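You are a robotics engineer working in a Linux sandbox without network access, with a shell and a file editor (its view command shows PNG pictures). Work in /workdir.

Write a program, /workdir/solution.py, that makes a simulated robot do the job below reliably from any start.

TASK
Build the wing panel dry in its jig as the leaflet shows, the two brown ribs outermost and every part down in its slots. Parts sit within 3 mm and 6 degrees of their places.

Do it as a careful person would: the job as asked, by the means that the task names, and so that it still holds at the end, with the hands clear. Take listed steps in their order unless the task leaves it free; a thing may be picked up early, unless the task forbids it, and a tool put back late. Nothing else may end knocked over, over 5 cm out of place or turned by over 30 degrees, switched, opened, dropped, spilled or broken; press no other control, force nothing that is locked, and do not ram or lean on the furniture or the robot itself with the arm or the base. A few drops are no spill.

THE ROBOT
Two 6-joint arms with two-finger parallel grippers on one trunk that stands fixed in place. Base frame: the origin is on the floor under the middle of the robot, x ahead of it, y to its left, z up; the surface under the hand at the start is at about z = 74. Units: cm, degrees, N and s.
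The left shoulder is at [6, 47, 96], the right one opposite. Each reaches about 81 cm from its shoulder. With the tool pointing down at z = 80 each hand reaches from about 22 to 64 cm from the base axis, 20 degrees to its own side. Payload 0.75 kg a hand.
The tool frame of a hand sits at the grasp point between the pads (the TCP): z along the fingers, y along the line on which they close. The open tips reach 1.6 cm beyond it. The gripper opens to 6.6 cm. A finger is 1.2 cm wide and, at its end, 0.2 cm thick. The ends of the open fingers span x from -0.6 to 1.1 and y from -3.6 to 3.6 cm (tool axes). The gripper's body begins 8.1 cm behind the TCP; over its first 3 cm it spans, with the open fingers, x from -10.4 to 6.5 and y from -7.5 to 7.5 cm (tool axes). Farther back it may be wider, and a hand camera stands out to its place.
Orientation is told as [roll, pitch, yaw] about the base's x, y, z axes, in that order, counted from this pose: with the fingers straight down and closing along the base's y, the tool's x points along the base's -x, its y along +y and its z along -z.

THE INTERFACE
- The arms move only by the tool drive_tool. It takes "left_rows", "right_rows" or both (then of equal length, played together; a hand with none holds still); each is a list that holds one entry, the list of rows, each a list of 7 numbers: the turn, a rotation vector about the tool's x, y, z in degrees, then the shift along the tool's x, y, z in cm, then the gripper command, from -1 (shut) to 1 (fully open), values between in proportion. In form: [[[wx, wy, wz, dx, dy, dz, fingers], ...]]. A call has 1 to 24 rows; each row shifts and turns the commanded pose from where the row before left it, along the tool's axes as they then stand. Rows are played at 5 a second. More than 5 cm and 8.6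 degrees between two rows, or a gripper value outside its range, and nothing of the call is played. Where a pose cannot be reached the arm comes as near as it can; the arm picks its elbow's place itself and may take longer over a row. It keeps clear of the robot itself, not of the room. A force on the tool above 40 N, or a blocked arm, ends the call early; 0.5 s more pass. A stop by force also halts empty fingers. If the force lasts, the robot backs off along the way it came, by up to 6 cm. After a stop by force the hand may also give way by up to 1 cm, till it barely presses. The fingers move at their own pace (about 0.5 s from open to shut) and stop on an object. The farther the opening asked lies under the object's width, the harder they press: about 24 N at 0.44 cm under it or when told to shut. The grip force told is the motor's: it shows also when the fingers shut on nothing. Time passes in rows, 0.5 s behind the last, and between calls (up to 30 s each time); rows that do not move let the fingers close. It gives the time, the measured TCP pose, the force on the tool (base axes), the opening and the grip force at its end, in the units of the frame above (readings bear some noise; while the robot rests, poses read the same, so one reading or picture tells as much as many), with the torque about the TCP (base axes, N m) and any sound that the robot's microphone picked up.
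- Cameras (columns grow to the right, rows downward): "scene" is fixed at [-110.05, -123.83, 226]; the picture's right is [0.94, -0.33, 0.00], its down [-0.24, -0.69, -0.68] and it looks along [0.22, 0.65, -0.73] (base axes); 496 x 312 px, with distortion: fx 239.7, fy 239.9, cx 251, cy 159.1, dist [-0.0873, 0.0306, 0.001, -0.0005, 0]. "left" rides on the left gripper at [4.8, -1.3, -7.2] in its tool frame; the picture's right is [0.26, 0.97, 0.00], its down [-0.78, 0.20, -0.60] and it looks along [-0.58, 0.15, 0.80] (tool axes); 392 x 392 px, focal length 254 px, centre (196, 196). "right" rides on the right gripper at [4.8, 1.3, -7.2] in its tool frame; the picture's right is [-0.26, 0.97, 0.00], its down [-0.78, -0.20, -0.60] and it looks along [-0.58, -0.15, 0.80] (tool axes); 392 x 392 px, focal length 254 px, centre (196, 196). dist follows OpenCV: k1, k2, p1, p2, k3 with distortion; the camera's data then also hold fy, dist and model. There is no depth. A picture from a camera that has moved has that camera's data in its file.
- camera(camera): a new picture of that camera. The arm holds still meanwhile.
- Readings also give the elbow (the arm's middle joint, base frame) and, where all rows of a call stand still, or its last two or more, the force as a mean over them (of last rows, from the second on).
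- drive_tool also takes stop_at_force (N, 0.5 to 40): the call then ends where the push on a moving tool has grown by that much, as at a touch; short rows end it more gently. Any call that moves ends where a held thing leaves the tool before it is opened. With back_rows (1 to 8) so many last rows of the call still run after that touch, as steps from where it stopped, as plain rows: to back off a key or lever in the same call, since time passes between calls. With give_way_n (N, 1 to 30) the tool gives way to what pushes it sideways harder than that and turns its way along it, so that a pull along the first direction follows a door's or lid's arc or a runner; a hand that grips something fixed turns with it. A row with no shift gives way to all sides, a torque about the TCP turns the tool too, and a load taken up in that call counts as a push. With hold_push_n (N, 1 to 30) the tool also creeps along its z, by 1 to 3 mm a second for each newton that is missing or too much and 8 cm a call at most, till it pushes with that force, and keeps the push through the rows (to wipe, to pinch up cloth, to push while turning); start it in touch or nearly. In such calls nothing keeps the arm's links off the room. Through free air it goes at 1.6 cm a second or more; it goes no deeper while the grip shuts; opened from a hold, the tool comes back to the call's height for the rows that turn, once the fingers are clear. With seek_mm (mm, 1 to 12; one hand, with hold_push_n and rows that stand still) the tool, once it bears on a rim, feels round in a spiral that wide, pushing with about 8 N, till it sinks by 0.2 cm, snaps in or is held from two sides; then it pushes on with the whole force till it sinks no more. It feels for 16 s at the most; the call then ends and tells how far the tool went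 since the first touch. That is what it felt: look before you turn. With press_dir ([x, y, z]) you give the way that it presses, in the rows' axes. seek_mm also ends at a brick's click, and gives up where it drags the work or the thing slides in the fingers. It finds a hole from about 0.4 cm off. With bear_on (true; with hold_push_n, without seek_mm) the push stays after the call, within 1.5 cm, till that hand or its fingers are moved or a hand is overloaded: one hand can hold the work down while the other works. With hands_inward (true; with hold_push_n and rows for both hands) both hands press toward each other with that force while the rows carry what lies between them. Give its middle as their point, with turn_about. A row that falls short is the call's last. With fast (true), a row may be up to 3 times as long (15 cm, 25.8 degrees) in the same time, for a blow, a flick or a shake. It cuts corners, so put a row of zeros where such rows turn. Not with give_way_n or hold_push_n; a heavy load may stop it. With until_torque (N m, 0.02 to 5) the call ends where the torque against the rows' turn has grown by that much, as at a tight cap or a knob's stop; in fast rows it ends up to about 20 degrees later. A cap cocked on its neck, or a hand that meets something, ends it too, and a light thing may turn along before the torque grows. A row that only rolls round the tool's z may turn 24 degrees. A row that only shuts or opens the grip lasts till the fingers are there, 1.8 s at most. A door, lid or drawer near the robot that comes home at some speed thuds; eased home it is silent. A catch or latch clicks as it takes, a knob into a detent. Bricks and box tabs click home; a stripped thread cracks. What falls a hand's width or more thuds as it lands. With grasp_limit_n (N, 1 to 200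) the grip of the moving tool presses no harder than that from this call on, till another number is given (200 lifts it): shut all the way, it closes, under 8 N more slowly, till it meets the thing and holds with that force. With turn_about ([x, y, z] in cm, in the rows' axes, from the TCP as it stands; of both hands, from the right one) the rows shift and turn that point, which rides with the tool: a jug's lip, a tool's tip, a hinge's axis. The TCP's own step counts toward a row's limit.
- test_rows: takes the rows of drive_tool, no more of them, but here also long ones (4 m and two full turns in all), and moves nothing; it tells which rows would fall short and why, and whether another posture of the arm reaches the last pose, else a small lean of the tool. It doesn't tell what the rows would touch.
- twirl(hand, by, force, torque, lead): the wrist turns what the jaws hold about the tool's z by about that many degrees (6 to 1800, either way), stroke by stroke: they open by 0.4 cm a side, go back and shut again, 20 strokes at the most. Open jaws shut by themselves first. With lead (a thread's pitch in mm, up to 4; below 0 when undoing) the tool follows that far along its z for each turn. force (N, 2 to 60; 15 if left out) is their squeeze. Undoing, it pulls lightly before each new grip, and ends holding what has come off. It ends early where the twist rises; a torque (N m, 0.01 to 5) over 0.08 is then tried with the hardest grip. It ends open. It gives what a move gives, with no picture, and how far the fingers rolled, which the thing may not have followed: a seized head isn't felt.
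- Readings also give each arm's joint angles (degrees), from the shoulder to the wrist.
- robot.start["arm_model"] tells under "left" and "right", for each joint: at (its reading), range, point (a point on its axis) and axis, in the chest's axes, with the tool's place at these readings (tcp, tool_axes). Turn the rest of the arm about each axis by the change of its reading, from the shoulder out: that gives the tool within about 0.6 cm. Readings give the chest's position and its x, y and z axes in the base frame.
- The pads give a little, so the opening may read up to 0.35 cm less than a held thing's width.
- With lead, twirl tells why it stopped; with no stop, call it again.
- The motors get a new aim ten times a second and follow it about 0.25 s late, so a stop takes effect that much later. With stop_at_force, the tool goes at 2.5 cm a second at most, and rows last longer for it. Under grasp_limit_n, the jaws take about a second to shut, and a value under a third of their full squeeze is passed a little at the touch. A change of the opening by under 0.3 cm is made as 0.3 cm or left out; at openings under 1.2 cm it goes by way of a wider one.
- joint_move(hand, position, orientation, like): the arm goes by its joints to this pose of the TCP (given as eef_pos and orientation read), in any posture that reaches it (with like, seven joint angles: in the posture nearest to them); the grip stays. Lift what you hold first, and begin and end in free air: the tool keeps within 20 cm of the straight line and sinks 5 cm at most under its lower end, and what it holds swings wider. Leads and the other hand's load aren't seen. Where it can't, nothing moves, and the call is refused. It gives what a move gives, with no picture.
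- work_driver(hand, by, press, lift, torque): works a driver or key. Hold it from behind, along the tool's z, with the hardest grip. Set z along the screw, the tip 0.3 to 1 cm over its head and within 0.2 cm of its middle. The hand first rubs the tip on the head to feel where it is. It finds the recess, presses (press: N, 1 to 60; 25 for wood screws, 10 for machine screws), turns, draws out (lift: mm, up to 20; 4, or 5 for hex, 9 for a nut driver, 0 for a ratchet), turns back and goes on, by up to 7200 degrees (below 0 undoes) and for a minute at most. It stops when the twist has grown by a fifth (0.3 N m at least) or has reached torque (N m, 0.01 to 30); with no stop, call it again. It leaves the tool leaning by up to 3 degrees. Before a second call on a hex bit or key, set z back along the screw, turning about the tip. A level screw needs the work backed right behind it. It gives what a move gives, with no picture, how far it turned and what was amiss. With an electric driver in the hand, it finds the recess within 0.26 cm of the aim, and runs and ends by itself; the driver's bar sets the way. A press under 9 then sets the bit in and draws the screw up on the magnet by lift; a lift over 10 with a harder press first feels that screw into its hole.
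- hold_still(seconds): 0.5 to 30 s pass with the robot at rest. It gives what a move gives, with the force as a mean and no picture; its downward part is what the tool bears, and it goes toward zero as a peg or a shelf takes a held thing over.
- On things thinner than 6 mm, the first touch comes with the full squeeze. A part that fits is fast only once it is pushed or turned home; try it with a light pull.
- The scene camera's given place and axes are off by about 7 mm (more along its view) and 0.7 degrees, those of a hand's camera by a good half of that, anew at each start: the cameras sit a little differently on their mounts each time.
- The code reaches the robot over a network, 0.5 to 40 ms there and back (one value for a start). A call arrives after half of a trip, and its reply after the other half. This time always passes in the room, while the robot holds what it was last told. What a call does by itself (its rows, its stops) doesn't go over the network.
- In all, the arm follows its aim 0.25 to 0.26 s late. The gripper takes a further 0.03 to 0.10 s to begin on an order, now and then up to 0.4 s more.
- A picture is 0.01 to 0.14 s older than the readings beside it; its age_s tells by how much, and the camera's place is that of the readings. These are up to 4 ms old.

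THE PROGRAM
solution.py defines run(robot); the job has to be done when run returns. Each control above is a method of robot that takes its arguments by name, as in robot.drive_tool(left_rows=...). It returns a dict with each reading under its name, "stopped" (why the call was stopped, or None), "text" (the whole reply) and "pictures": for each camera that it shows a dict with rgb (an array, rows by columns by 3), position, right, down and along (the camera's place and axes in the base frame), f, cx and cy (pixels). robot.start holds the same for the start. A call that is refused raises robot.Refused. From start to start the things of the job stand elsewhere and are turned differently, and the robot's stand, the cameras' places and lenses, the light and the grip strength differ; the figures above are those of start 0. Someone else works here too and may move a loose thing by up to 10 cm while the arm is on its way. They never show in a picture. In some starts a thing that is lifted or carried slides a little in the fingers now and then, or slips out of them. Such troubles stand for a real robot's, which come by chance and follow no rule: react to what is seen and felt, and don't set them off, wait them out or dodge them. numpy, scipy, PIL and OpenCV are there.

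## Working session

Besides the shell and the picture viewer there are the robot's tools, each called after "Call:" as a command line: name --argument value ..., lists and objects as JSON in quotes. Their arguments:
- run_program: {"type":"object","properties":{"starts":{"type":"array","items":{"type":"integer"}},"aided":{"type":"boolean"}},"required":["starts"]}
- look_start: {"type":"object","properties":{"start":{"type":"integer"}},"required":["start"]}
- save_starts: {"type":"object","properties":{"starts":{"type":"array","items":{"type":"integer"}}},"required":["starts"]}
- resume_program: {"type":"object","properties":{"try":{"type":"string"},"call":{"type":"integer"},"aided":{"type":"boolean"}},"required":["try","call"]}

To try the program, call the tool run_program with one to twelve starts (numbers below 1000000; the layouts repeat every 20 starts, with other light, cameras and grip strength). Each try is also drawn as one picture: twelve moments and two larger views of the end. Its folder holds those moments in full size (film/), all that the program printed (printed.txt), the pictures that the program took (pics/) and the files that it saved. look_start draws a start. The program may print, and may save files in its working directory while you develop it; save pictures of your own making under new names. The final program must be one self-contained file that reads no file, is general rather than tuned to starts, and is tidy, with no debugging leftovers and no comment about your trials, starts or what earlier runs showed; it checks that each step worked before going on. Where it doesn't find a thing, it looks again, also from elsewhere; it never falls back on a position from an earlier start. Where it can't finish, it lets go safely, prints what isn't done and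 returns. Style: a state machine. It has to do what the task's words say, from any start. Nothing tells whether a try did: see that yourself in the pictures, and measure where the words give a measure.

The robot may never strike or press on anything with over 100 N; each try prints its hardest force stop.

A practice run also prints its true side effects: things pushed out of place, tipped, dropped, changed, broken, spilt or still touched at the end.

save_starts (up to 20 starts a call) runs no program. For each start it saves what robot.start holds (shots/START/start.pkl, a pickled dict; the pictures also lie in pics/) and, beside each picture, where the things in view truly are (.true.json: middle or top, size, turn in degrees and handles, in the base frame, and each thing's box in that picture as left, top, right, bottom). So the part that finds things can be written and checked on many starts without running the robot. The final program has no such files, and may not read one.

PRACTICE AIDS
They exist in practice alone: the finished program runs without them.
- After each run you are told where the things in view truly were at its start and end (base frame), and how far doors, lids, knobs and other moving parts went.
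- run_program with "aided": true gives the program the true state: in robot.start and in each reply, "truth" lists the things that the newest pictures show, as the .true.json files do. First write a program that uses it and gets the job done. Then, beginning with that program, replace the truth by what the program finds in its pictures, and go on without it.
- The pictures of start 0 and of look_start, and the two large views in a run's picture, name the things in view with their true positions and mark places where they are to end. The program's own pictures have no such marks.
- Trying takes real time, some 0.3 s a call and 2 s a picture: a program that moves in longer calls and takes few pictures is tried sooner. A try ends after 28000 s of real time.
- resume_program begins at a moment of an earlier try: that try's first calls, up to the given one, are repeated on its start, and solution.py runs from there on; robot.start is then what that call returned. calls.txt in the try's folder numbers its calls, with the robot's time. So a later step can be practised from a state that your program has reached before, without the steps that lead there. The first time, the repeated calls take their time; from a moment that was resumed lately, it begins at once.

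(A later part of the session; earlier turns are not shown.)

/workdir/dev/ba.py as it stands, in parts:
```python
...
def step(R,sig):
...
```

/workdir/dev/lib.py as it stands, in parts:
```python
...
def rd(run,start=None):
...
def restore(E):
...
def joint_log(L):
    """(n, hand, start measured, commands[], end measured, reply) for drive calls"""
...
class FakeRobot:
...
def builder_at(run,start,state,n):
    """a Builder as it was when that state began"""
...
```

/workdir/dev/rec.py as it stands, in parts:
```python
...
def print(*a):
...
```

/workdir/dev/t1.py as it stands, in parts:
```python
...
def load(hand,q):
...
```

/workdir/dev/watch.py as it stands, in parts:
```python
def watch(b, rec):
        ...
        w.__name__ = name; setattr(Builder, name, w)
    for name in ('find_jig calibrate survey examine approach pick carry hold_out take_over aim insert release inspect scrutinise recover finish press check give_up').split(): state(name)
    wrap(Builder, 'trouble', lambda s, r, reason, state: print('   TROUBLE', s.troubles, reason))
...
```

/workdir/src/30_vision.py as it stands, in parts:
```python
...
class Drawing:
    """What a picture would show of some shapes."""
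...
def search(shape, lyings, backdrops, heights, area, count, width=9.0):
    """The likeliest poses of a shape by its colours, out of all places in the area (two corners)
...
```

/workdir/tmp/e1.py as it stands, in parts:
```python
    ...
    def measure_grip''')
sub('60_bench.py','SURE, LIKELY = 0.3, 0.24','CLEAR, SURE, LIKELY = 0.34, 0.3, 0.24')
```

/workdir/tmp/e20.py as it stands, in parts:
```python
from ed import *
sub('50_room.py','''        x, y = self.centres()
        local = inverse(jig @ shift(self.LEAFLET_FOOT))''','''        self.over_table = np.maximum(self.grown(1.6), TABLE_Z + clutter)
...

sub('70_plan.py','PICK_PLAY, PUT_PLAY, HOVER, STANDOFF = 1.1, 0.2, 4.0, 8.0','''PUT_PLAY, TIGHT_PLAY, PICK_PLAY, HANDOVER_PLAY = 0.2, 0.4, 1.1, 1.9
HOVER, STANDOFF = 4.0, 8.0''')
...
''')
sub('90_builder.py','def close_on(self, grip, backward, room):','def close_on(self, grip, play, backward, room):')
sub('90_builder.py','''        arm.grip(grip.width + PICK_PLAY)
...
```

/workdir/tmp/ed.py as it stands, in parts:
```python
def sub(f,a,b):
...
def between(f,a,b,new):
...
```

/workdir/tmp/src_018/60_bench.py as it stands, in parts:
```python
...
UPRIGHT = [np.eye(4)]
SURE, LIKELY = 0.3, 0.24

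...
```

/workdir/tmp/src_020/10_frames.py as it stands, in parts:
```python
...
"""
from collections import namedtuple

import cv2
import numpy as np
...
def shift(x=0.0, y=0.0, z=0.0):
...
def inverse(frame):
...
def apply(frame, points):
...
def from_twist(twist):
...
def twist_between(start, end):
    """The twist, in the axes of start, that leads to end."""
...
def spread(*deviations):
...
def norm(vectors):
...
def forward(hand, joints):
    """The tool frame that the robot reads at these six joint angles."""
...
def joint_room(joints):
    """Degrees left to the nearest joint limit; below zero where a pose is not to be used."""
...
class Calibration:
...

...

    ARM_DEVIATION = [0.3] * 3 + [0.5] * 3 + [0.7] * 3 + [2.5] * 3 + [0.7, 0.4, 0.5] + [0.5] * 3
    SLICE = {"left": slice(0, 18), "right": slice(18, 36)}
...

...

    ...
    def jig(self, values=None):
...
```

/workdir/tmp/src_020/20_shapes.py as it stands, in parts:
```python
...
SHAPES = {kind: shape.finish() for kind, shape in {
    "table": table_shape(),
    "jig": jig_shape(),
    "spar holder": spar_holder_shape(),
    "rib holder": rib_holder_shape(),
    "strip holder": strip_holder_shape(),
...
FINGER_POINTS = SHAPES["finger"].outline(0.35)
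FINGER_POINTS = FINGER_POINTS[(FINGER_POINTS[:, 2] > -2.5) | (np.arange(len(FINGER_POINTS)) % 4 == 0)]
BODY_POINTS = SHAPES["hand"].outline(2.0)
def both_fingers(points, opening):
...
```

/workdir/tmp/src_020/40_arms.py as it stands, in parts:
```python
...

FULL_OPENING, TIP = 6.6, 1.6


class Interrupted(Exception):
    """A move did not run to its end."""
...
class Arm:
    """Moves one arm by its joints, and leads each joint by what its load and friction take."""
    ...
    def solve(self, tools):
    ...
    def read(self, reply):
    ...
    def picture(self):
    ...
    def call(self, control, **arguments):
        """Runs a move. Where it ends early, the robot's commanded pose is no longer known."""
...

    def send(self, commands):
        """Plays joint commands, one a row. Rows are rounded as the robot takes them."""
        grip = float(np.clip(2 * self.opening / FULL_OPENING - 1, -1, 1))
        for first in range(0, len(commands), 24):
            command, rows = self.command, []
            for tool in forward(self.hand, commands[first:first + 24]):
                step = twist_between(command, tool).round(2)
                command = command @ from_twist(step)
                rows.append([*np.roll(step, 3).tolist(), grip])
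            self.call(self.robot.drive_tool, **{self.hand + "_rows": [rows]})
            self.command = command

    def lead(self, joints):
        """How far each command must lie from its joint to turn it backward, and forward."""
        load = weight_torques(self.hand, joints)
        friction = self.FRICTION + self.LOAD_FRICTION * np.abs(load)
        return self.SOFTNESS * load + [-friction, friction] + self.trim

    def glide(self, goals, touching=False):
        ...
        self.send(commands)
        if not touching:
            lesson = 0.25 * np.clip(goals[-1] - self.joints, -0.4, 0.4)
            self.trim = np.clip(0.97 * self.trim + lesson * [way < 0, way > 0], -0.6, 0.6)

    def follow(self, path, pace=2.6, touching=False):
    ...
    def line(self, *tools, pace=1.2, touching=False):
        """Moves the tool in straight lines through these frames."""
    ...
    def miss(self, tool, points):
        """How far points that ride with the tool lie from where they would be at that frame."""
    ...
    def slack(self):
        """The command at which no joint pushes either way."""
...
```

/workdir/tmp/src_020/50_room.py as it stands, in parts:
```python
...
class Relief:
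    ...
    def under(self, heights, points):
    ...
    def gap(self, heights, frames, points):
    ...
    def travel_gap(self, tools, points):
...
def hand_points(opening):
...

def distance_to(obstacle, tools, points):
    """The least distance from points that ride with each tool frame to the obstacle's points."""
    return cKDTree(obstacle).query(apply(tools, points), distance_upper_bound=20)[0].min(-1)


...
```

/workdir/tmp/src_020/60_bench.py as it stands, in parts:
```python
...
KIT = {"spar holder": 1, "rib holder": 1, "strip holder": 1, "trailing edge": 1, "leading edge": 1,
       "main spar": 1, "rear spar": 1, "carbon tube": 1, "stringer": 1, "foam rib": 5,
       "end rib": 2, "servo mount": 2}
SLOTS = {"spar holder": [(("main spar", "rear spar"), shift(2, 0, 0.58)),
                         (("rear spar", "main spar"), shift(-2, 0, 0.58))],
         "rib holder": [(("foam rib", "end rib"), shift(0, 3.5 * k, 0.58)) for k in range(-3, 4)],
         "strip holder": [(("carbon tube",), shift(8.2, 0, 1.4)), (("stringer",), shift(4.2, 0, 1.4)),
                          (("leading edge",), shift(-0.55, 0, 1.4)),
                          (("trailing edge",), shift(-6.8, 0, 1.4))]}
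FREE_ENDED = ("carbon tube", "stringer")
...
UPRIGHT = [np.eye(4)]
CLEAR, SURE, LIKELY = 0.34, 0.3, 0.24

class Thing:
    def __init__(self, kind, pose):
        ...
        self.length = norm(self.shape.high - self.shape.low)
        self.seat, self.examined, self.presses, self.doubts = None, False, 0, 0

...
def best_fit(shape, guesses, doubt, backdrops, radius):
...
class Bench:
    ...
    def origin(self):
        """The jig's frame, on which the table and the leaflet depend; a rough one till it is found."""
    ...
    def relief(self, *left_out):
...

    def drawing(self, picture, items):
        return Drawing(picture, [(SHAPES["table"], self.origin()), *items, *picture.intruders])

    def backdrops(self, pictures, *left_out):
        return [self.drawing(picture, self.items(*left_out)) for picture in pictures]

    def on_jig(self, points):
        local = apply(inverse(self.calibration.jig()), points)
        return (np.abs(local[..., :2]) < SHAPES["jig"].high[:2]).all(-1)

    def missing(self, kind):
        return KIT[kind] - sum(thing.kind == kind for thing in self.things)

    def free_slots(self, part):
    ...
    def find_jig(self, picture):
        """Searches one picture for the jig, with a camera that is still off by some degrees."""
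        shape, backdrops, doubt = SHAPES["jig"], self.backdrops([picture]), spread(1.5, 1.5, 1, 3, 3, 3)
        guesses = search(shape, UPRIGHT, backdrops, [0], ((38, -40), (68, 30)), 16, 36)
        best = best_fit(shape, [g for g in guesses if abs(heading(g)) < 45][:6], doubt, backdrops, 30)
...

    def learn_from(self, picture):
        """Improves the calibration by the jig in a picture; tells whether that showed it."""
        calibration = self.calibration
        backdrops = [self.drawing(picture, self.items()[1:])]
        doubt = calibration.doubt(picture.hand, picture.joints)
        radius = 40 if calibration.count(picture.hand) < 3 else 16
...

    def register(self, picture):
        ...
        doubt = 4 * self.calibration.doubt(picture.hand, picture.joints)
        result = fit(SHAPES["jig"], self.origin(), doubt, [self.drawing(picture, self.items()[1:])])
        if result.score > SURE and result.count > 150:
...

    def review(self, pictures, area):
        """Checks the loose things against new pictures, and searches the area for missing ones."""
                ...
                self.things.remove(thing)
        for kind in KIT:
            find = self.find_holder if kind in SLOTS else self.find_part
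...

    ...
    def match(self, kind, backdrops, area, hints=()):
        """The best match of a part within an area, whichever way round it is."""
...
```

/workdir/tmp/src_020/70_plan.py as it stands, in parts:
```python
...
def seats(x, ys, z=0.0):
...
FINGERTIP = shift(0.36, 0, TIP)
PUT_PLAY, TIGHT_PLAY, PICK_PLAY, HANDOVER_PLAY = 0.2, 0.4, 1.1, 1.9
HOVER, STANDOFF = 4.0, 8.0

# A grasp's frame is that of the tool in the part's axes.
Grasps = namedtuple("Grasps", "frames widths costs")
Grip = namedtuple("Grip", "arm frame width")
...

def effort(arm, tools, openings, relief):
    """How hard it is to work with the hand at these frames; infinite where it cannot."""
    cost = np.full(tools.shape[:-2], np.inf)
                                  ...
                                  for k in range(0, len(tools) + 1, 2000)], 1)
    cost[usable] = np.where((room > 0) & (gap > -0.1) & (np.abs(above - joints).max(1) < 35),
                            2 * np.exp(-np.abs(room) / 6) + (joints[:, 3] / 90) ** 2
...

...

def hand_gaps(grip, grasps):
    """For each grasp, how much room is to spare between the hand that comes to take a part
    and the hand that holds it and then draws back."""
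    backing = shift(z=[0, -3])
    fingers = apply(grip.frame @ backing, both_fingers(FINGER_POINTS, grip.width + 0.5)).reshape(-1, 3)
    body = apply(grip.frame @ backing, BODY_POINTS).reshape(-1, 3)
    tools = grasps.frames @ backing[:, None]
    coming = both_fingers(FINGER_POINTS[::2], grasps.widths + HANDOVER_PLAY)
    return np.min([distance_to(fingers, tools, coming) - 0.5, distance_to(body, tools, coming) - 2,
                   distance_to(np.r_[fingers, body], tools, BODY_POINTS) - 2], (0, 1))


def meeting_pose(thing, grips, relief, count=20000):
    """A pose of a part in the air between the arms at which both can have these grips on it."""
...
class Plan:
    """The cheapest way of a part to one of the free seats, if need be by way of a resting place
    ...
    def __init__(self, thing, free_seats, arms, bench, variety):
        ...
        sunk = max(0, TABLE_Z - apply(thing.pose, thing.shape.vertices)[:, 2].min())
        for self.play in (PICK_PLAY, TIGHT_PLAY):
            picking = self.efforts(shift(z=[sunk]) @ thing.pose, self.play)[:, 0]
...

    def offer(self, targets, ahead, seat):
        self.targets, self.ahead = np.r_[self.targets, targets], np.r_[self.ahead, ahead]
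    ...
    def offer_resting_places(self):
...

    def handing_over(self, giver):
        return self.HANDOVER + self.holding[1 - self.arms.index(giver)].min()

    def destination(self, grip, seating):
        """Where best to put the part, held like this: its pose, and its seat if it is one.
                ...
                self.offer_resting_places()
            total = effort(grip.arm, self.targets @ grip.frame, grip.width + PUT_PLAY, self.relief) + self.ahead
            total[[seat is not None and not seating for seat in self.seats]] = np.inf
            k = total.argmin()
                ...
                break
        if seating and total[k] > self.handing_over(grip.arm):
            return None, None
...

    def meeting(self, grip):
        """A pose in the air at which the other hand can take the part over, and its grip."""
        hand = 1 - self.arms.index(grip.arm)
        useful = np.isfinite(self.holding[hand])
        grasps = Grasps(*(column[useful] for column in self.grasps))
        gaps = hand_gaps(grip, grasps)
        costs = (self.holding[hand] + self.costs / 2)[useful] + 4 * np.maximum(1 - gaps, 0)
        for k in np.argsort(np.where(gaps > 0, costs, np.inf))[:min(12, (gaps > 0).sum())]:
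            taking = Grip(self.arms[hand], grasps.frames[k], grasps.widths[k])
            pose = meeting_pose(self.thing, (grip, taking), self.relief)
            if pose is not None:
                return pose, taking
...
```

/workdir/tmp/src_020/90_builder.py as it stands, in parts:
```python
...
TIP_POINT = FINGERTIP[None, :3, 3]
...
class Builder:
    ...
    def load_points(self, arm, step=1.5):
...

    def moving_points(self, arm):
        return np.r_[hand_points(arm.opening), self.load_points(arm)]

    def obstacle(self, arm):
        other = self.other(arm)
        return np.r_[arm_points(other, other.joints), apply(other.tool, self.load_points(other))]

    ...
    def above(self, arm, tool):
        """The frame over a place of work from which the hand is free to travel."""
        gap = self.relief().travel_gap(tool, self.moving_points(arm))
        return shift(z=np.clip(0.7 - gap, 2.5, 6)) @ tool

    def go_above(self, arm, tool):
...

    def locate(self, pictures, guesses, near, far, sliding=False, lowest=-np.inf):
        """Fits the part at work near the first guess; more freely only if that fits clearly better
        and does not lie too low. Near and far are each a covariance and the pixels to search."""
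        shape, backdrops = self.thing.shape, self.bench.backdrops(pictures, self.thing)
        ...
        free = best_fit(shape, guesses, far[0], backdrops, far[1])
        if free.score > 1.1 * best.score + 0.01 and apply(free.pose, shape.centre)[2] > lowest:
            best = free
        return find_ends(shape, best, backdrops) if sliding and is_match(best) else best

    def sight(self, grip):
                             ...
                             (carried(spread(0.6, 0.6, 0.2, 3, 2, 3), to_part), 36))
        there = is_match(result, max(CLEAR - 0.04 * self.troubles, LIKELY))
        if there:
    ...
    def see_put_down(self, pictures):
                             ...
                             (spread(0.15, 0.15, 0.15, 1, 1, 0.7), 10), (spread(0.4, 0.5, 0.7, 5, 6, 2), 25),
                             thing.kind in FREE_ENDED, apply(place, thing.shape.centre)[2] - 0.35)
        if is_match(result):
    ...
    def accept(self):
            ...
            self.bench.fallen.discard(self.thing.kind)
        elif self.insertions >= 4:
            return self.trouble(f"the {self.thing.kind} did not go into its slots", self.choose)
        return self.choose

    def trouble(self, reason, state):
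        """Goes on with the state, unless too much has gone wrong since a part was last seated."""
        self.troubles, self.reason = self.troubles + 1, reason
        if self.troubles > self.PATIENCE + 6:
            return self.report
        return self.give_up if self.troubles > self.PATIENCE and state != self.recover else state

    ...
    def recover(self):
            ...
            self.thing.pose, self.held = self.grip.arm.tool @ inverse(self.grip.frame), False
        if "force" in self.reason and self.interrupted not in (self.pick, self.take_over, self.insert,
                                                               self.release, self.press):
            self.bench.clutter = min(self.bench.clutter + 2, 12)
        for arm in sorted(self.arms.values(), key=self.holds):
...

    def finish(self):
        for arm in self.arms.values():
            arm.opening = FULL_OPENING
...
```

```bash
cd /workdir/tmp && python3 - <<'EOF'
from ed import *
sub('10_frames.py','''    ARM_DEVIATION = [0.3] * 3 + [0.5] * 3 + [0.7] * 3 + [2.5] * 3 + [0.7, 0.4, 0.5] + [0.5] * 3''',
'''    ARM_DEVIATION = [0.3, 0.3, 0.55] + [0.5] * 3 + [0.7] * 3 + [2.5] * 3 + [0.7, 0.4, 0.5] + [0.5] * 3''')
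between('60_bench.py','    def drawing(self, picture, items):','    def on_jig(','''    def backdrops(self, pictures, *left_out):
        items = [(SHAPES["table"], self.origin()), *self.items(*left_out)]
        return [Drawing(picture, items + picture.intruders) for picture in pictures]

    def behind_jig(self, picture):
        """The backdrop for a camera that may be off so far that the jig seems sunk in the table."""
        table = (SHAPES["table"], self.origin() @ shift(z=-6))
        return [Drawing(picture, [table, *self.items()[1:], *picture.intruders])]

''')
sub('60_bench.py','''        shape, backdrops, doubt = SHAPES["jig"], self.backdrops([picture]), spread(1.5, 1.5, 1, 3, 3, 3)
        guesses = search(shape, UPRIGHT, backdrops, [0], ((38, -40), (68, 30)), 16, 36)''','''        shape, backdrops, doubt = SHAPES["jig"], self.behind_jig(picture), spread(1.5, 1.5, 1.5, 3, 3, 3)
        guesses = search(shape, UPRIGHT, self.backdrops([picture]), [0], ((38, -40), (68, 30)), 16, 36)''')
sub('60_bench.py','''        calibration = self.calibration
        backdrops = [self.drawing(picture, self.items()[1:])]
''','''        calibration, backdrops = self.calibration, self.behind_jig(picture)
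''')
sub('60_bench.py','doubt, [self.drawing(picture, self.items()[1:])])','doubt, self.behind_jig(picture))')
EOF
cd /workdir; grep -n "\.drawing(" src/*.py dev/*.py | head; python3 tmp/t4.py | tail -42 | head -24
cat > tmp/t5.py <<'EOF'
exec(open('/workdir/dev/lib.py').read())
for run,start,ns in ((20,110,(610,613,637,657,660,682,984)),(20,103,(828,832,856,860,889))):
  L,E=rd(run,start); S=pickle.load(open(f'/workdir/runs/{run:03d}_start{start}/snaps.pkl','rb'))
  for s in S:
    if s['n'] in ns and s['grasp'] is not None and s['state'] in('aim','carry'):
        B=builder_at(run,start,s['state'],s['n']); rel=B.relief(); g=B.grip
        tool=B.calibration.jig()@B.step.seats[0]@g.frame; q=g.arm.solve(tool); qa=g.arm.solve(shift(z=HOVER)@tool)
        f=both_fingers(FINGER_POINTS,g.width+PUT_PLAY); pts=apply(tool,f); gap=pts[:,2]-rel.under(rel.exact,pts); k=gap.argmin()
        print(s['n'],s['state'],(g.frame@FINGERTIP)[:3,3],'room',joint_room(q).round(1),joint_room(qa).round(1),'fing',gap.min().round(2),apply(inverse(B.calibration.jig()),pts[k]),f[k],'body',rel.gap(rel.wide,tool,BODY_POINTS).round(2))
EOF
python3 tmp/t5.py
```

```text
dev/t_reg2.py:12:        back=[b.drawing(p,b.items()[1:])]
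27 left
     0.45 1373 [-0.07 -0.05  0.01 -0.21 -0.18 -0.03]
     0.45 1374 [-0.07 -0.05  0.01 -0.21 -0.18 -0.03]
     0.45 1373 [-0.07 -0.05  0.01 -0.21 -0.2  -0.02]
     0.45 1377 [ 0.   -0.   -0.   -0.01 -0.04  0.  ]
  -> True
29 left
     0.44 1011 [-0.   -0.06  0.01 -0.05 -0.04  0.01]
     0.43 1020 [ 0.    0.    0.   -0.02 -0.04 -0.  ]
  -> True
31 left
     0.48 916 [-0.27  0.08 -0.03  0.09  0.32 -0.13]
     0.49 910 [-0.01  0.   -0.    0.01  0.11 -0.04]
  -> True
33 left
     0.43 940 [ 0.02  0.01  0.05  0.02 -0.11 -0.04]
     0.42 939 [ 0.    0.   -0.    0.03 -0.06  0.  ]
  -> True
35 left
     0.36 1360 [-0.02  0.01  0.    0.06 -0.03 -0.07]
     0.36 1362 [-0.   -0.    0.   -0.01  0.03  0.  ]
  -> True
37 left
     0.45 1215 [-0.05  0.02 -0.06  0.03 -0.02  0.02]
610 aim [-0.   -2.46  0.61] room 16.9 20.5 fing 0.04 [-6.62 -4.35  4.86] [-1.06  1.98 -0.84] body 5.96
613 carry [-0.   -2.71  0.44] room 17.1 20.7 fing -0.14 [-6.61 -4.6   4.68] [-1.06  1.98 -0.84] body 5.77
637 aim [-0.   -2.45  0.45] room 16.9 20.5 fing -0.13 [-6.62 -4.35  4.69] [-1.06  1.98 -0.84] body 5.75
657 aim [-0.   -2.54  0.51] room 16.9 20.5 fing -0.06 [-6.62 -4.44  4.77] [-1.06  1.98 -0.84] body 5.89
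660 carry [ 0.   -2.79  0.14] room 16.1 19.7 fing -0.44 [-6.6  -4.64  4.42] [-1.06  1.98 -0.84] body 5.7
682 aim [-0.   -2.46  0.46] room 16.8 20.4 fing -0.12 [-6.62 -4.36  4.7 ] [-1.06  1.98 -0.84] body 5.79
984 aim [-0.   -2.46  0.69] room 17.1 20.6 fing 0.11 [-6.62 -4.36  4.93] [-1.06  1.98 -0.84] body 6.01
828 aim [-0.   -2.46  0.3 ] room 23.5 27.3 fing 0.07 [-6.62 -3.88  4.89] [-1.06  1.98 -0.84] body 6.15
832 carry [ 0.   -2.6   0.21] room 23.4 27.3 fing -0.27 [-6.7  -1.58  4.55] [ 1.38  1.89 -0.6 ] body 6.06
856 aim [-0.   -2.54  0.42] room 23.6 27.5 fing 0.19 [-6.62 -3.95  5.02] [-1.06  1.98 -0.84] body 6.26
860 carry [ 0.02 -2.61  0.35] room 23.6 27.4 fing -0.13 [-6.69 -1.59  4.7 ] [ 1.38  1.89 -0.6 ] body 6.2
889 aim [-0.   -2.52  0.43] room 23.5 27.4 fing 0.2 [-6.62 -3.93  5.03] [-1.06  1.98 -0.84] body 6.24
```

```bash
cd /workdir && cat > tmp/t6.py <<'EOF'
import glob,re,numpy as np
R=[]
for f in sorted(glob.glob('/workdir/runs/0[12][68-90]_start*/notes.txt')):
    L=[l for l in open(f).read().splitlines() if not l.startswith('     ')]
    for i,l in enumerate(L[:-3]):
        if '] approach' in l and L[i+1].startswith('   located'):
            m=re.match(r'   located (\D+) ([\d.]+) (\d+) \[(.*?)\]',L[i+1]); 
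            if not m: continue
            t=np.array(m[4].split(),float); nxt=L[i+2]
            out='lost' if 'TROUBLE' in nxt else 'missed' if any('missed' in x for x in L[i+2:i+5]) else 'ok'
            R.append((float(m[2]),m[1],int(m[3]),out,np.abs(t[:3]).max().round(2),f.split('/')[-2]))
R.sort()
print(len(R))
for r in R:
    if r[0]<0.37 or r[3]!='ok': print(*r,sep=' ',end=' | ')
EOF
python3 tmp/t6.py
cat > tmp/t7.py <<'EOF'
exec(open('/workdir/dev/lib.py').read())
for k in (100,101,104,105,109):
    L,E=rd(20,k); M=[]
    for n,h,q0,Q,q1,r in joint_log(L):
        a=Arm(FakeRobot(L[0][2]),h,restore(E)); M.append((n,*np.abs(Q[-1]-a.lead(q1).mean(0)-q1)))
    M=np.array(M); m=M[:,1:].max(1); print(k,np.percentile(m,[50,90,99]),[(int(M[i,0]),m[i].round(1)) for i in np.argsort(-m)[:5]])
for run,k in [(18,x) for x in (40,41,43,44,46,48,50,52,53,55,57,59)]:
    L,E=rd(run,k); H={}
    for nm,kk,r in L:
        if isinstance(r,dict):
            for t in r.get('truth') or []:
                if 'holder' in t['name']: H.setdefault(t['name'],[]).append(t['centre'])
    print(k,{n:np.ptp(v,axis=0).max().round(1) for n,v in H.items()})
EOF
python3 tmp/t7.py | sed 's/np.float64//g'
```

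```text
864
0.0 foam rib 426 lost 0.01 018_start59 | 0.0 servo mount 278 lost 0.02 020_start101 | 0.0 servo mount 283 lost 0.0 020_start110 | 0.0 trailing edge 198 lost 0.0 020_start100 | 0.01 servo mount 331 lost 0.32 019_start67 | 0.08 servo mount 301 lost 0.36 019_start61 | 0.11 end rib 251 lost 0.68 020_start102 | 0.13 end rib 234 lost 1.07 020_start102 | 0.24 foam rib 420 ok 0.23 018_start59 | 0.28 trailing edge 181 missed 0.94 018_start59 | 0.31 end rib 196 ok 0.05 020_start102 | 0.31 end rib 229 ok 0.09 020_start102 | 0.32 end rib 222 ok 0.14 018_start43 | 0.32 end rib 232 lost 0.04 020_start102 | 0.33 carbon tube 180 ok 0.49 020_start108 | 0.33 carbon tube 186 ok 0.02 020_start108 | 0.33 carbon tube 197 lost 0.03 020_start108 | 0.33 end rib 201 lost 0.08 020_start101 | 0.33 end rib 260 lost 0.05 020_start102 | 0.33 foam rib 363 ok 0.14 018_start43 | 0.33 foam rib 387 ok 0.06 016_start32 | 0.34 carbon tube 158 ok 0.08 018_start59 | 0.34 end rib 207 ok 0.1 018_start59 | 0.34 end rib 239 ok 0.08 016_start32 | 0.34 foam rib 338 ok 0.07 019_start69 | 0.34 foam rib 343 ok 0.24 020_start102 | 0.34 foam rib 420 ok 0.08 016_start32 | 0.35 foam rib 310 ok 0.43 020_start106 | 0.35 leading edge 151 ok 0.22 018_start53 | 0.36 end rib 165 ok 0.07 020_start106 | 0.36 end rib 208 ok 0.07 020_start104 | 0.36 end rib 222 ok 0.15 020_start108 | 0.36 end rib 237 ok 0.07 018_start52 | 0.36 end rib 248 ok 0.13 018_start43 | 0.36 foam rib 370 ok 0.14 018_start59 | 0.36 foam rib 394 ok 0.53 018_start44 | 0.36 foam rib 398 ok 0.6 020_start108 | 0.36 foam rib 441 ok 0.19 020_start102 | 0.7 trailing edge 153 missed 0.01 016_start28 | 0.86 trailing edge 150 missed 0.04 020_start102 | 0.93 trailing edge 135 missed 0.12 019_start60 | 100 [0.73 1.06 1.46] [(862, (2.2)), (359, (1.7)), (894, (1.7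)), (115, (1.7)), (18, (1.6))]
101 [0.64 1.   1.75] [(672, (4.8)), (149, (1.9)), (221, (1.9)), (150, (1.8)), (641, (1.8))]
104 [0.66 1.07 1.53] [(14, (2.9)), (13, (2.5)), (282, (2.1)), (719, (1.7)), (726, (1.6))]
105 [0.64 0.98 1.29] [(146, (1.4)), (625, (1.4)), (464, (1.4)), (643, (1.3)), (680, (1.3))]
109 [0.7  1.13 1.67] [(801, (3.0)), (771, (2.2)), (748, (1.9)), (147, (1.8)), (638, (1.7))]
40 {'spar holder': (0.2), 'strip holder': (0.0), 'rib holder': (0.0)}
41 {'rib holder': (0.1), 'strip holder': (0.1), 'spar holder': (0.1)}
43 {'spar holder': (0.4), 'strip holder': (0.0), 'rib holder': (0.0)}
44 {'spar holder': (0.1), 'strip holder': (0.0), 'rib holder': (0.0)}
46 {'spar holder': (2.3), 'strip holder': (0.0), 'rib holder': (0.1)}
48 {'spar holder': (0.2), 'strip holder': (0.0), 'rib holder': (0.0)}
50 {'spar holder': (0.1), 'strip holder': (0.1), 'rib holder': (0.0)}
52 {'rib holder': (0.1), 'strip holder': (0.0), 'spar holder': (0.1)}
53 {'spar holder': (0.1), 'strip holder': (0.0), 'rib holder': (0.2)}
55 {'spar holder': (0.2), 'strip holder': (0.0), 'rib holder': (0.0)}
57 {'spar holder': (0.0), 'strip holder': (0.1), 'rib holder': (0.2)}
59 {'spar holder': (2.7), 'strip holder': (0.0), 'rib holder': (6.1)}
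```

```bash
cd /workdir && cat > tmp/t7.py <<'EOF'
exec(open('/workdir/dev/lib.py').read())
for run,k in [(18,46),(18,59),(18,43)]+[(19,x) for x in (60,61,62,63,64,65,66,67,69,71)]+[(16,x) for x in (20,24,26,28,32,37)]:
    L,E=rd(run,k); H={}; S=pickle.load(open(f'/workdir/runs/{run:03d}_start{k}/snaps.pkl','rb'))
    for n,(nm,kk,r) in enumerate(L):
        if isinstance(r,dict) and nm=='camera':
            for t in r.get('truth') or []:
                if 'holder' in t['name']:
                    c=np.array(t['centre']); o=H.get(t['name'])
                    if o and norm(c-o[1])>0.35: print(run,k,t['name'],o[0],'->',n,c-o[1],t['yaw']-o[2],[(s['n'],s['state']) for s in S if o[0]-4<=s['n']<=n][:7])
                    H[t['name']]=(n,c,t['yaw'])
EOF
python3 tmp/t7.py
```

```text
18 46 spar holder 478 -> 490 [-2.2 -1.3  0. ] 8.0 [(478, 'pick'), (486, 'carry'), (489, 'aim'), (490, 'insert')]
18 59 spar holder 150 -> 176 [ 1.6 -0.6  0. ] 3.0 [(146, 'aim'), (150, 'insert'), (155, 'release'), (158, 'inspect'), (162, 'approach'), (166, 'pick'), (173, 'carry')]
18 59 spar holder 176 -> 188 [ 0.9 -0.1  0. ] 2.0 [(173, 'carry'), (175, 'aim'), (176, 'insert'), (182, 'release'), (185, 'inspect'), (188, 'approach')]
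18 59 rib holder 166 -> 193 [-5.1  6.1  0. ] -4.0 [(162, 'approach'), (166, 'pick'), (173, 'carry'), (175, 'aim'), (176, 'insert'), (182, 'release'), (185, 'inspect')]
```

```bash
cd /workdir/tmp && python3 - <<'EOF'
from ed import *
# ---- arms
between('40_arms.py','    def send(self, commands):','    def lead(self','''    def send(self, commands):
        """Plays joint commands, one a row unless that is too long. Rows are rounded as the robot
        takes them."""
        grip = float(np.clip(2 * self.opening / FULL_OPENING - 1, -1, 1))
        rows, reached = [], [self.command]
        for tool in forward(self.hand, commands):
            lengths = norm(twist_between(reached[-1], tool).reshape(2, 3))
            for left in range(int(max(lengths / ROW_LIMITS)) + 1, 0, -1):
                step = (twist_between(reached[-1], tool) / left).round(2)
                reached.append(reached[-1] @ from_twist(step))
                rows.append([*np.roll(step, 3).tolist(), grip])
        for first in range(0, len(rows), ROWS_PER_CALL):
            played = rows[first:first + ROWS_PER_CALL]
            self.call(self.robot.drive_tool, **{self.hand + "_rows": [played]})
            self.command = reached[first + len(played)]

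''')
sub('40_arms.py','FULL_OPENING, TIP = 6.6, 1.6\n','FULL_OPENING, TIP = 6.6, 1.6\nROWS_PER_CALL, ROW_LIMITS = 24, (4.8, 8.4)\n')
sub('40_arms.py','''        if not touching:
            lesson = 0.25 * np.clip(goals[-1] - self.joints, -0.4, 0.4)
            self.trim = np.clip(0.97 * self.trim + lesson * [way < 0, way > 0], -0.6, 0.6)
''','''        if touching:
            return
        if norm(self.miss(self.calibration.tool(self.hand, goals[-1]), [0, 0, 0])) > 3:
            self.send([self.slack()])
            raise Interrupted("the arm is blocked on its way")
        lesson = 0.25 * np.clip(goals[-1] - self.joints, -0.4, 0.4)
        self.trim = np.clip(0.97 * self.trim + lesson * [way < 0, way > 0], -0.6, 0.6)
''')
# ---- bench
sub('60_bench.py','CLEAR, SURE, LIKELY = 0.34, 0.3, 0.24','SURE, LIKELY = 0.3, 0.24')
sub('60_bench.py','self.seat, self.examined, self.presses, self.doubts = None, False, 0, 0','self.seat, self.examined = None, False\n        self.presses = self.rests = self.doubts = 0')
between('60_bench.py','    def review(self','        for kind in KIT:','''    def contents(self, holder):
        """The parts that stand in a holder."""
        return [thing for thing in self.things for _, slot in SLOTS.get(holder.kind, ())
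                if thing is not holder and norm((thing.pose - holder.pose @ slot)[:3, 3]) < 0.6]

    def review(self, pictures, area):
        """Checks the loose things against new pictures, and searches the area for missing ones."""
        for thing in sorted([thing for thing in self.things if thing.seat is None],
                            key=lambda thing: thing.kind in SLOTS):
            result = best_fit(thing.shape, [thing.pose], spread(0.2, 0.2, 0.1, 0.5, 0.5, 0.5),
                              self.backdrops(pictures, thing), 0)
            if result.count > 60 and result.score + 0.05 * len(self.contents(thing)) < LIKELY:
                self.things.remove(thing)
''')
# ---- plan
sub('70_plan.py','''def effort(arm, tools, openings, relief):
    """How hard it is to work with the hand at these frames; infinite where it cannot."""''','''def effort(arm, tools, openings, relief, overlap=GRAZING):
    """How hard it is to work with the hand at these frames; infinite where it cannot, or where
    it would stay higher than that by more than the overlap."""''')
sub('70_plan.py','(gap > -0.1)','(gap > -overlap)')
sub('70_plan.py','HOVER, STANDOFF = 4.0, 8.0\n','GRAZING, RESTING = 0.1, 0.35\nHOVER, STANDOFF = 4.0, 8.0\n')
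between('70_plan.py','def hand_gaps(','def meeting_pose(','''def hand_gaps(grip, grasps):
    """For each grasp, how much room is to spare between the hand that comes to take a part
    and the hand that holds it and then draws back."""
    backing = grip.frame @ shift(z=np.arange(0, -4.1, -0.4))
    fingers = apply(backing, both_fingers(FINGER_POINTS, grip.width + 0.5)).reshape(-1, 3)
    body = apply(backing[::5], BODY_POINTS).reshape(-1, 3)
    tools = grasps.frames @ shift(z=[[0], [-1.5], [-3]])
    coming = both_fingers(FINGER_POINTS[::2], grasps.widths + HANDOVER_PLAY)
    return np.min([distance_to(fingers, tools, coming, 2) - 0.7, distance_to(body, tools, coming, 3) - 2,
                   distance_to(np.r_[fingers[::5], body], tools, BODY_POINTS, 3) - 2], (0, 1))


''')
sub('50_room.py','''def distance_to(obstacle, tools, points):
    """The least distance from points that ride with each tool frame to the obstacle's points."""
    return cKDTree(obstacle).query(apply(tools, points), distance_upper_bound=20)[0].min(-1)''','''def distance_to(obstacle, tools, points, far=20):
    """The least distance from points that ride with each tool frame to the obstacle's points;
    infinite if that is far."""
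    return cKDTree(obstacle).query(apply(tools, points), distance_upper_bound=far)[0].min(-1)''')
between('70_plan.py','        for self.play in (PICK_PLAY','    def offer(self','''        for overlap, self.play in product((GRAZING, RESTING), (PICK_PLAY, TIGHT_PLAY)):
            picking = self.efforts(shift(z=[sunk]) @ thing.pose, self.play, overlap)[:, 0]
            if np.isfinite(picking).any():
                break
        self.offer(shift(z=[sunk + 0.6]) @ thing.pose, [2 * self.DEAD_END], None)
        if (picking + self.holding).min() > self.EASY:
            self.offer_resting_places()
        total = picking + self.holding
        at_best = picking + self.HANDOVER + self.holding[::-1].min(1, keepdims=True)
        for hand, k in zip(*np.unravel_index(np.argsort(at_best, None)[:30], at_best.shape)):
            if at_best[hand, k] + 1 < total.min():
                total[hand, k] = min(total[hand, k], picking[hand, k] + self.takings(self.grip_of(hand, k)).min())
        self.cost, self.grip = total.min(), self.grip_of(*np.unravel_index(total.argmin(), total.shape))

    def grip_of(self, hand, k):
        return Grip(self.arms[hand], self.grasps.frames[k], self.grasps.widths[k])

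    def efforts(self, poses, play, overlap=GRAZING):
        """The cost of each arm, pose and grasp, for poses that are about equally upright."""
        cost = np.full((len(self.arms), len(poses), len(self.costs)), np.inf)
        downward = (self.grasps.frames[:, :3, 2] @ poses[:, 2, :3].T < -0.45).any(1)
        cost[..., downward] = [effort(arm, poses[:, None] @ self.grasps.frames[downward],
                                      self.grasps.widths[downward] + play, self.relief, overlap)
                               for arm in self.arms]
        return cost + self.costs / 2

''')
between('70_plan.py','    def handing_over(self','    def destination(self','''    def takings(self, grip):
        """What it costs to go on with each grasp of the other hand, from this grip."""
        costs = self.HANDOVER + self.holding[1 - self.arms.index(grip.arm)]
        useful = np.isfinite(costs)
        gaps = hand_gaps(grip, Grasps(*(column[useful] for column in self.grasps)))
        costs[useful] += np.where(gaps > 0, 4 * np.maximum(1 - gaps, 0), np.inf)
        return costs

''')
sub('70_plan.py','''            total = effort(grip.arm, self.targets @ grip.frame, grip.width + PUT_PLAY, self.relief) + self.ahead
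''','''            total = self.ahead + effort(grip.arm, self.targets @ grip.frame, grip.width + PUT_PLAY,
                                        self.relief, RESTING)
''')
sub('70_plan.py','if seating and total[k] > self.handing_over(grip.arm):','if seating and total[k] > self.HANDOVER and total[k] > self.takings(grip).min():')
s=open('/workdir/src/70_plan.py').read()
s=s[:s.index('    def meeting(self, grip):')]+'''    def meeting(self, grip):
        """A pose in the air at which the other hand can take the part over, and its grip.
        Asked again, it prefers another grasp."""
        hand, costs = 1 - self.arms.index(grip.arm), self.takings(grip) + self.costs / 2
        for k in np.argsort(costs)[:min(12, np.isfinite(costs).sum())]:
            pose = meeting_pose(self.thing, (grip, self.grip_of(hand, k)), self.relief)
            if pose is not None:
                self.costs[k] += 6
                return pose, self.grip_of(hand, k)
        raise Interrupted("the hands cannot meet on the part")
'''
open('/workdir/src/70_plan.py','w').write(s)
sub('10_frames.py','from collections import namedtuple\n','from collections import namedtuple\nfrom itertools import product\n')
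# ---- builder
sub('90_builder.py','''    def moving_points(self, arm):
        return np.r_[hand_points(arm.opening), self.load_points(arm)]
''','''    def moving_points(self, arm):
        """Points on the hand and its part, which may slide and tilt between the fingers."""
        load = self.load_points(arm)
        sagged = load + np.outer(0.4 + 0.11 * norm(load - TIP_POINT), [0, 0, 1])
        return np.r_[hand_points(arm.opening), load, sagged]
''')
sub('90_builder.py','''        """The frame over a place of work from which the hand is free to travel."""
        gap = self.relief().travel_gap(tool, self.moving_points(arm))
        return shift(z=np.clip(0.7 - gap, 2.5, 6)) @ tool
''','''        """The frame over a place of work from which the hand is free to travel, if within reach."""
        gap = self.relief().travel_gap(tool, self.moving_points(arm))
        tools = shift(z=np.linspace(np.clip(0.7 - gap, 2.5, 8), 2.5, 12)) @ tool
        return tools[np.minimum(joint_room(arm.solve(tools)), 0).argmax()]
''')
sub('90_builder.py','''sliding=False, lowest=-np.inf):
        """Fits the part at work near the first guess; more freely only if that fits clearly better
        and does not lie too low. Near and far are each a covariance and the pixels to search."""''','''sliding=False, rises=(-np.inf, np.inf)):
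        """Fits the part at work near the first guess; more freely only if that fits clearly better
        and its rise is within bounds. Near and far are each a covariance and the pixels to search."""''')
sub('90_builder.py','''        if free.score > 1.1 * best.score + 0.01 and apply(free.pose, shape.centre)[2] > lowest:
            best = free
''','''        if (free.score > 1.1 * best.score + 0.01
                and rises[0] < (apply(free.pose, shape.centre) - apply(guesses[0], shape.centre))[2] < rises[1]):
            best = free
''')
sub('90_builder.py','thing.kind in FREE_ENDED, apply(place, thing.shape.centre)[2] - 0.35)','thing.kind in FREE_ENDED, (-0.35, 0.4 if self.seat is None else np.inf))')
sub('90_builder.py','max(CLEAR - 0.04 * self.troubles, LIKELY)','max(SURE - 0.03 * self.troubles, LIKELY)')
sub('90_builder.py','''        elif self.insertions >= 4:
            return self.trouble(f"the {self.thing.kind} did not go into its slots", self.choose)
        return self.choose
''','''            return self.choose
        self.thing.rests += 1
        if self.insertions >= 4 or self.thing.rests > 3:
            return self.trouble(f"the {self.thing.kind} did not go into its slots", self.choose)
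        return self.choose
''')
sub('90_builder.py','''        if self.troubles > self.PATIENCE + 6:
            return self.report
''','''        if self.troubles > self.PATIENCE + 6:
            return self.set_down if self.held and self.troubles < self.PATIENCE + 10 else self.report
''')
sub('90_builder.py','''        if "force" in self.reason and self.interrupted not in (self.pick, self.take_over, self.insert,
                                                               self.release, self.press):
''','''        if (("force" in self.reason or "blocked" in self.reason) and self.interrupted
                not in (self.pick, self.take_over, self.insert, self.release, self.press)):
''')
sub('90_builder.py','''    def finish(self):
''','''    def set_down(self):
        """The last resort: lowers the part where it is, till it rests on something."""
        arm, relief = self.grip.arm, self.relief()
        height = relief.gap(relief.exact, arm.tool, np.r_[hand_points(0), self.load_points(arm, 0.5)])
        arm.line(shift(z=-height) @ arm.tool, touching=True)
        return self.release

    def finish(self):
''')
EOF
cd /workdir; grep -n "CLEAR\|handing_over" src/*.py dev/*.py; sed -i "s/finish press check give_up'/finish press check give_up set_down'/" dev/watch.py; ./mk dev; cat dev/t_plan.py
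```

```text
2462 solution.py
from lib import *
class FakeArm:
    def __init__(s,hand,cal): s.hand=hand; s.calibration=cal
    def solve(s,t): return s.calibration.joints(s.hand,t)
for k in map(int,sys.argv[1:]):
    L,E=survey_run(k); cal=restore(E); b=Bench(cal); t=time.time(); arms=[FakeArm(h,cal) for h in HANDS]
    b.things=[Thing(a,c) for a,c in pickle.load(open(f'tmp/things{k}.pkl','rb'))]; b.bare=np.load(f'tmp/bare{k}.npy'); out=[]
    for step in STEPS:
        free=list(step.seats); out.append('| '+step.kind[:4])
        while free:
            loose=[x for x in b.things if x.kind==step.kind and x.seat is None]
            if not loose: out.append('MISSING'); break
            th=min(loose,key=lambda x:x.middle[1])
            for _ in range(4):
                p=Plan(th,free,arms,b,0)
                if not np.isfinite(p.cost): out.append('NOPLAN'); seat=free[0]; th.pose=cal.jig()@seat; break
                G=p.grip; T,seat=p.destination(G,True)
                if T is None: out.append('HANDOVER'); G=p.meeting(G)[1]; T,seat=p.destination(G,True)
                th.pose=T; roll=np.degrees(np.arcsin(T[2,0]))
                out.append(f"{G.arm.hand[0]}{p.cost:.0f}"+('>' if seat is None else '')+(f'roll{roll:.0f}' if abs(roll)>2 else '')+(f'g{abs(np.degrees(np.arcsin(G.frame[0,2]))):.0f}' +f'y{(G.frame@FINGERTIP)[1,3]:.0f}z{T[2,3]:.1f}' if step.kind=='trailing edge' else ''))
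                if seat is not None: break
            else: out.append('LOOP'); seat=free[0]
            th.seat=seat; free=[s for s in free if s is not seat]
    print(k,cal.jig()[:2,3].round(),' '.join(out).replace('> ','>'),round(time.time()-t))
```

```bash
cd /workdir && grep -nE "hold_out|take_over|missed" runs/020_start102/notes.txt | head -8; grep -E "approach foam" runs/020_start102/notes.txt | cut -c1-140 | tail -12; cat > tmp/t5.py <<'EOF'
exec(open('/workdir/dev/lib.py').read())
S=pickle.load(open('/workdir/runs/020_start102/snaps.pkl','rb'))
js=[j for j,s in enumerate(S) if s['state']=='hold_out']
for j in js:
    a=[s for s in S[:j] if s['state']=='approach'][-1]
    if j!=js[0] and a is prev: continue
    prev=a
    B=builder_at(20,102,'approach',a['n']); t=time.time()
    p=Plan(B.thing,B.free_seats(B.step),list(B.arms.values()),B.bench,0)
    print(a['n'],B.thing.kind,'cost',round(p.cost,1),p.grip.arm.hand,(p.grip.frame@FINGERTIP)[:3,3],p.grip.frame[:3,2],round(time.time()-t,1))
    for g in (p.grip,Grip(B.arms[S[j]['hand']],S[j]['grasp'],S[j]['width'])):
        c=p.takings(g); print('  giver',(g.frame@FINGERTIP)[:3,3],g.frame[:3,2],np.isfinite(c).sum(),c.min())
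        try:
            for _ in range(2): pose,tk=p.meeting(g); print('     taker',(tk.frame@FINGERTIP)[:3,3],tk.frame[:3,2],hand_gaps(g,Grasps(tk.frame[None],np.array([tk.width]),0)))
        except Interrupted as e: print(e)
EOF
python3 tmp/t5.py
```

```text
409:[665] hold_out
412:[669] take_over
420:   INTERRUPTED the fingers missed the foam rib
421:   TROUBLE 7 the fingers missed the foam rib
424:[685] hold_out
427:[691] take_over
435:   INTERRUPTED the fingers missed the foam rib
436:   TROUBLE 8 the fingers missed the foam rib
[305] approach foam rib left cost 0.8 lean 12 at [1.35 0.   1.08] [50.81 24.97 76.02] up [ 0. -0.  1.] heading 2
[338] approach foam rib left cost 1.6 lean 24 at [1.35 0.   1.16] [51.07 17.99 76.18] up [-0.   -0.02  1.  ] heading 2
[368] approach foam rib left cost 5.3 lean 0 at [1.35 0.   1.  ] [50.23 38.92 76.  ] up [ 0. -0.  1.] heading 2
[393] approach foam rib right cost 0.2 lean 12 at [1.35 0.   1.08] [31.12  1.32 77.42] up [-0.07  0.03  1.  ] heading 91
[423] approach foam rib left cost 5.7 lean 12 at [-1.9   0.    1.08] [50.34 35.46 76.09] up [ 0.01 -0.    1.  ] heading 2
[449] approach foam rib right cost 0.5 lean 0 at [1.35 0.   1.  ] [28.11 -7.98 75.82] up [-0.02  0.05  1.  ] heading -90
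[483] approach foam rib left cost 5.6 lean 12 at [-1.9   0.    1.08] [50.66 28.42 76.07] up [ 0. -0.  1.] heading 2
[509] approach foam rib right cost 0.3 lean 12 at [1.35 0.   1.08] [27.96 -7.87 75.63] up [ 0.   -0.04  1.  ] heading -90
[655] approach foam rib left cost 16.2 lean 90 at [-1.3  -0.09  1.47] [32.87  1.88 75.07] up [0.03 1.   0.04] heading 124
[763] approach foam rib left cost 16.4 lean 90 at [-3.95 -0.17  1.47] [32.81  2.   75.23] up [0.04 1.   0.03] heading 142
[808] approach foam rib right cost 2.0 lean 12 at [1.35 0.   1.08] [ 36.1  -17.82  75.89] up [-0.03 -0.09  1.  ] heading -74
655 foam rib cost 21.5 left [-3.95 -0.25  1.47] [ 0. -1. -0.] 2.6
  giver [-3.95 -0.25  1.47] [ 0. -1. -0.] 26 19.892048074271948
     taker [1.35 0.   1.08] [-0.21  0.   -0.98] [inf]
     taker [1.35 0.   1.08] [-0.21  0.   -0.98] [inf]
  giver [-1.31 -0.1   1.47] [-0.41 -0.91 -0.  ] 0 inf
the hands cannot meet on the part
763 foam rib cost 21.2 left [-3.95 -0.25  1.47] [ 0. -1. -0.] 2.7
  giver [-3.95 -0.25  1.47] [ 0. -1. -0.] 26 19.88814826395049
     taker [1.35 0.   1.08] [-0.21  0.   -0.98] [inf]
     taker [1.35 0.   1.08] [-0.21  0.   -0.98] [inf]
  giver [-4.31 -0.11  1.47] [-0.22 -0.98 -0.  ] 24 20.127326525174578
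     taker [1.35 0.   1.16] [-0.41  0.   -0.91] [inf]
     taker [1.35 0.   1.16] [-0.41  0.   -0.91] [inf]
```

```bash
cd /workdir && time dev/par dev/t_plan.py | cut -c1-200
```

```text
0 [57.  1.] | main l1 | rear l6 | end  l1 l6>r0 | foam l1 l2 l6>r1 l7>r2 l8>l3 | serv l1 l6>r1 | carb r1 | stri r7 | lead r2 | trai r20>g0y4z75.3 r14roll21g0y-12z77.3 13
2 [51. -4.] | main r0 | rear r1 | end  l0 l5>r0 | foam l1 l2 l5>r0 l5>r0 l6>r1 | serv l1 l5>r0 | carb r0 | stri r1 | lead r2 | trai r8roll14g0y-8z76.6 13
4 [51. -4.] | main r0 | rear r1 | end  l0 l5>r0 | foam l1 l1 l5>r0 l6>r0 l6>r1 | serv l1 l6>r0 | carb r0 | stri r1 | lead r1 | trai r4g8y-8z76.2 12
6 [ 51. -18.] | main r0 | rear r0 | end  l4 l5>r0 | foam l7>r0 l6>r0 l6>r0 l5>r0 l6>r0 | serv l5>r0 l5>r0 | carb r0 | stri r0 | lead r1 | trai r1g0y-2z76.2 18
8 [56. -8.] | main r0 | rear r2 | end  l1 l5>r0 | foam l3 l6>r0 l6>r0 l6>r1 l7>r2 | serv r2 l9>r4 | carb r0 | stri r1 | lead r1 | trai r7roll14g0y-6z76.6 12
10 [51.  1.] | main l0 | rear l2 | end  l0 l5>r0 | foam l0 l1 l1 l5>r0 l6>r1 | serv l0 l6>r0 | carb r0 | stri r2 | lead r1 | trai r7g7y-8z76.6 8
12 [56. -3.] | main r1 | rear r3 | end  l1 l5>r0 | foam l1 l4 l5>r0 l6>r1 l7>r2 | serv l2 l6>r1 | carb r0 | stri r3 | lead r1 | trai r11roll21g0y-8z76.8 7
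14 [52. -8.] | main r0 | rear r1 | end  l1 l5>r0 | foam l2 l5>r0 l5>r0 l5>r0 l6>r1 | serv l2 l5>r0 | carb r0 | stri r0 | lead r1 | trai r8>g0y2z75.4 r2g0y-8z76.2 12
16 [51. -3.] | main r0 | rear r1 | end  l0 l5>r0 | foam l1 l1 l5 l5>r0 l6>r0 | serv l1 l6>r0 | carb r0 | stri r1 | lead r1 | trai r5roll7g0y-8z76.4 9
18 [51. -3.] | main r0 | rear r1 | end  l0 l5>r0 | foam l1 l1 l5 l5>r0 l6>r0 | serv l1 l6>r0 | carb r0 | stri r1 | lead r1 | trai r5roll7g0y-6z76.4 7
1 [ 51. -18.] | main r0 | rear r0 | end  l4 l5>r0 | foam l6>r0 l5>r0 l5>r0 l5>r0 l6>r1 | serv r1 l5>r0 | carb r0 | stri r0 | lead r1 | trai r1g0y-2z76.2 16
3 [ 56. -13.] | main r0 | rear r1 | end  l3 l5>r0 | foam l6>r0 l6>r0 l6>r0 l6>r1 l7>r2 | serv l6>r0 l6>r1 | carb r0 | stri r1 | lead r1 | trai r4roll7g0y-8z76.4 19
5 [51. -3.] | main r0 | rear r1 | end  l0 l5>r0 | foam l1 l2 l5>r0 l6>r0 l6>r1 | serv l1 l5>r0 | carb r0 | stri r1 | lead r1 | trai r5roll7g0y-8z76.4 12
7 [51. -4.] | main r0 | rear r1 | end  l0 l5>r0 | foam l1 l2 l5>r0 l6>r0 l6>r1 | serv l1 l5>r0 | carb r0 | stri r1 | lead r1 | trai r3g8y-6z76.2 10
9 [52. -3.] | main r0 | rear r1 | end  l5>r0 l0 | foam l6>r0 l1 l1 l6>r0 l6>r1 | serv l1 l5>r0 | carb r0 | stri r1 | lead r1 | trai r4g7y-6z76.2 10
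11 [ 52. -13.] | main r0 | rear r0 | end  l6>r0 l2 | foam l7>r0 l6>r0 l6>r0 l6>r0 l6>r1 | serv l5>r0 l6>r1 | carb r0 | stri r0 | lead r1 | trai r2g0y-2z76.2 17
13 [ 52. -18.] | main r0 | rear r0 | end  l6>r0 l6>r1 | foam l6>r0 l6>r0 l5>r0 l5>r0 l6>r0 | serv r2 l5>r0 | carb r0 | stri r0 | lead r1 | trai r1g0y-2z76.2 17
15 [52. -4.] | main r0 | rear r1 | end  l0 l5>r0 | foam l1 l2 l5>r0 l5>r0 l6>r1 | serv l1 l5>r0 | carb r0 | stri r1 | lead r1 | trai r5roll7g0y-8z76.4 11
17 [56. -9.] | main r0 | rear r2 | end  l2 l6>r0 | foam l4 l6>r0 l6>r1 l7>r1 l8>r2 | serv l6>r0 l8>r3 | carb r0 | stri r2 | lead r1 | trai r7roll7g8y-6z76.4 12
19 [56. -9.] | main r0 | rear r2 | end  l2 l6>r0 | foam l6 l6>r0 l6>r0 l6>r1 l7>r2 | serv l6>r0 l8>r3 | carb r0 | stri r1 | lead r2 | trai r6roll7g8y-6z76.4 13
real	2m17.038s
user	4m0.948s
sys	0m4.512s
```

```bash
cd /workdir && cat dev/t_find.py | head -30; time dev/par dev/t_find.py 0 1 2 3 6 8 10 12 13 17 | cut -c1-220
```

```text
from lib import *
for k in map(int,sys.argv[1:]):
    L,E=survey_run(k); cal=restore(E); P=pictures(L,cal)[-10:]; b=Bench(cal); t=time.time()
    b.review(P,b.area())
    out=[]
    for j,(th,c) in enumerate(zip(b.things,compare(b.things,truths(L)))):
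        bad=c[1] is None or abs(c[1]).max()>0.3 or abs(c[2])>1.5
        if bad: out.append(f"BAD {th.kind[:7]}"+(f' {c[1]} {c[2]:.1f}' if c[1] is not None else ''))
    print(k,'; '.join(out),{kk:b.missing(kk) for kk in KIT if b.missing(kk)},round(time.time()-t))
    pickle.dump([(th.kind,th.pose) for th in b.things],open(f'tmp/things{k}.pkl','wb')); np.save(f'tmp/bare{k}.npy',b.bare)
0  {} 60
2  {} 46
6  {} 52
10  {} 50
13  {} 75
1  {} 51
3  {} 46
8  {} 46
12  {} 49
17  {} 67
real	4m45.291s
user	8m44.272s
sys	0m10.432s
```

```bash
cd /workdir && ./mk dev && rm -rf tmp/src_021 && cp -r src tmp/src_021
```

```text
2462 solution.py
```

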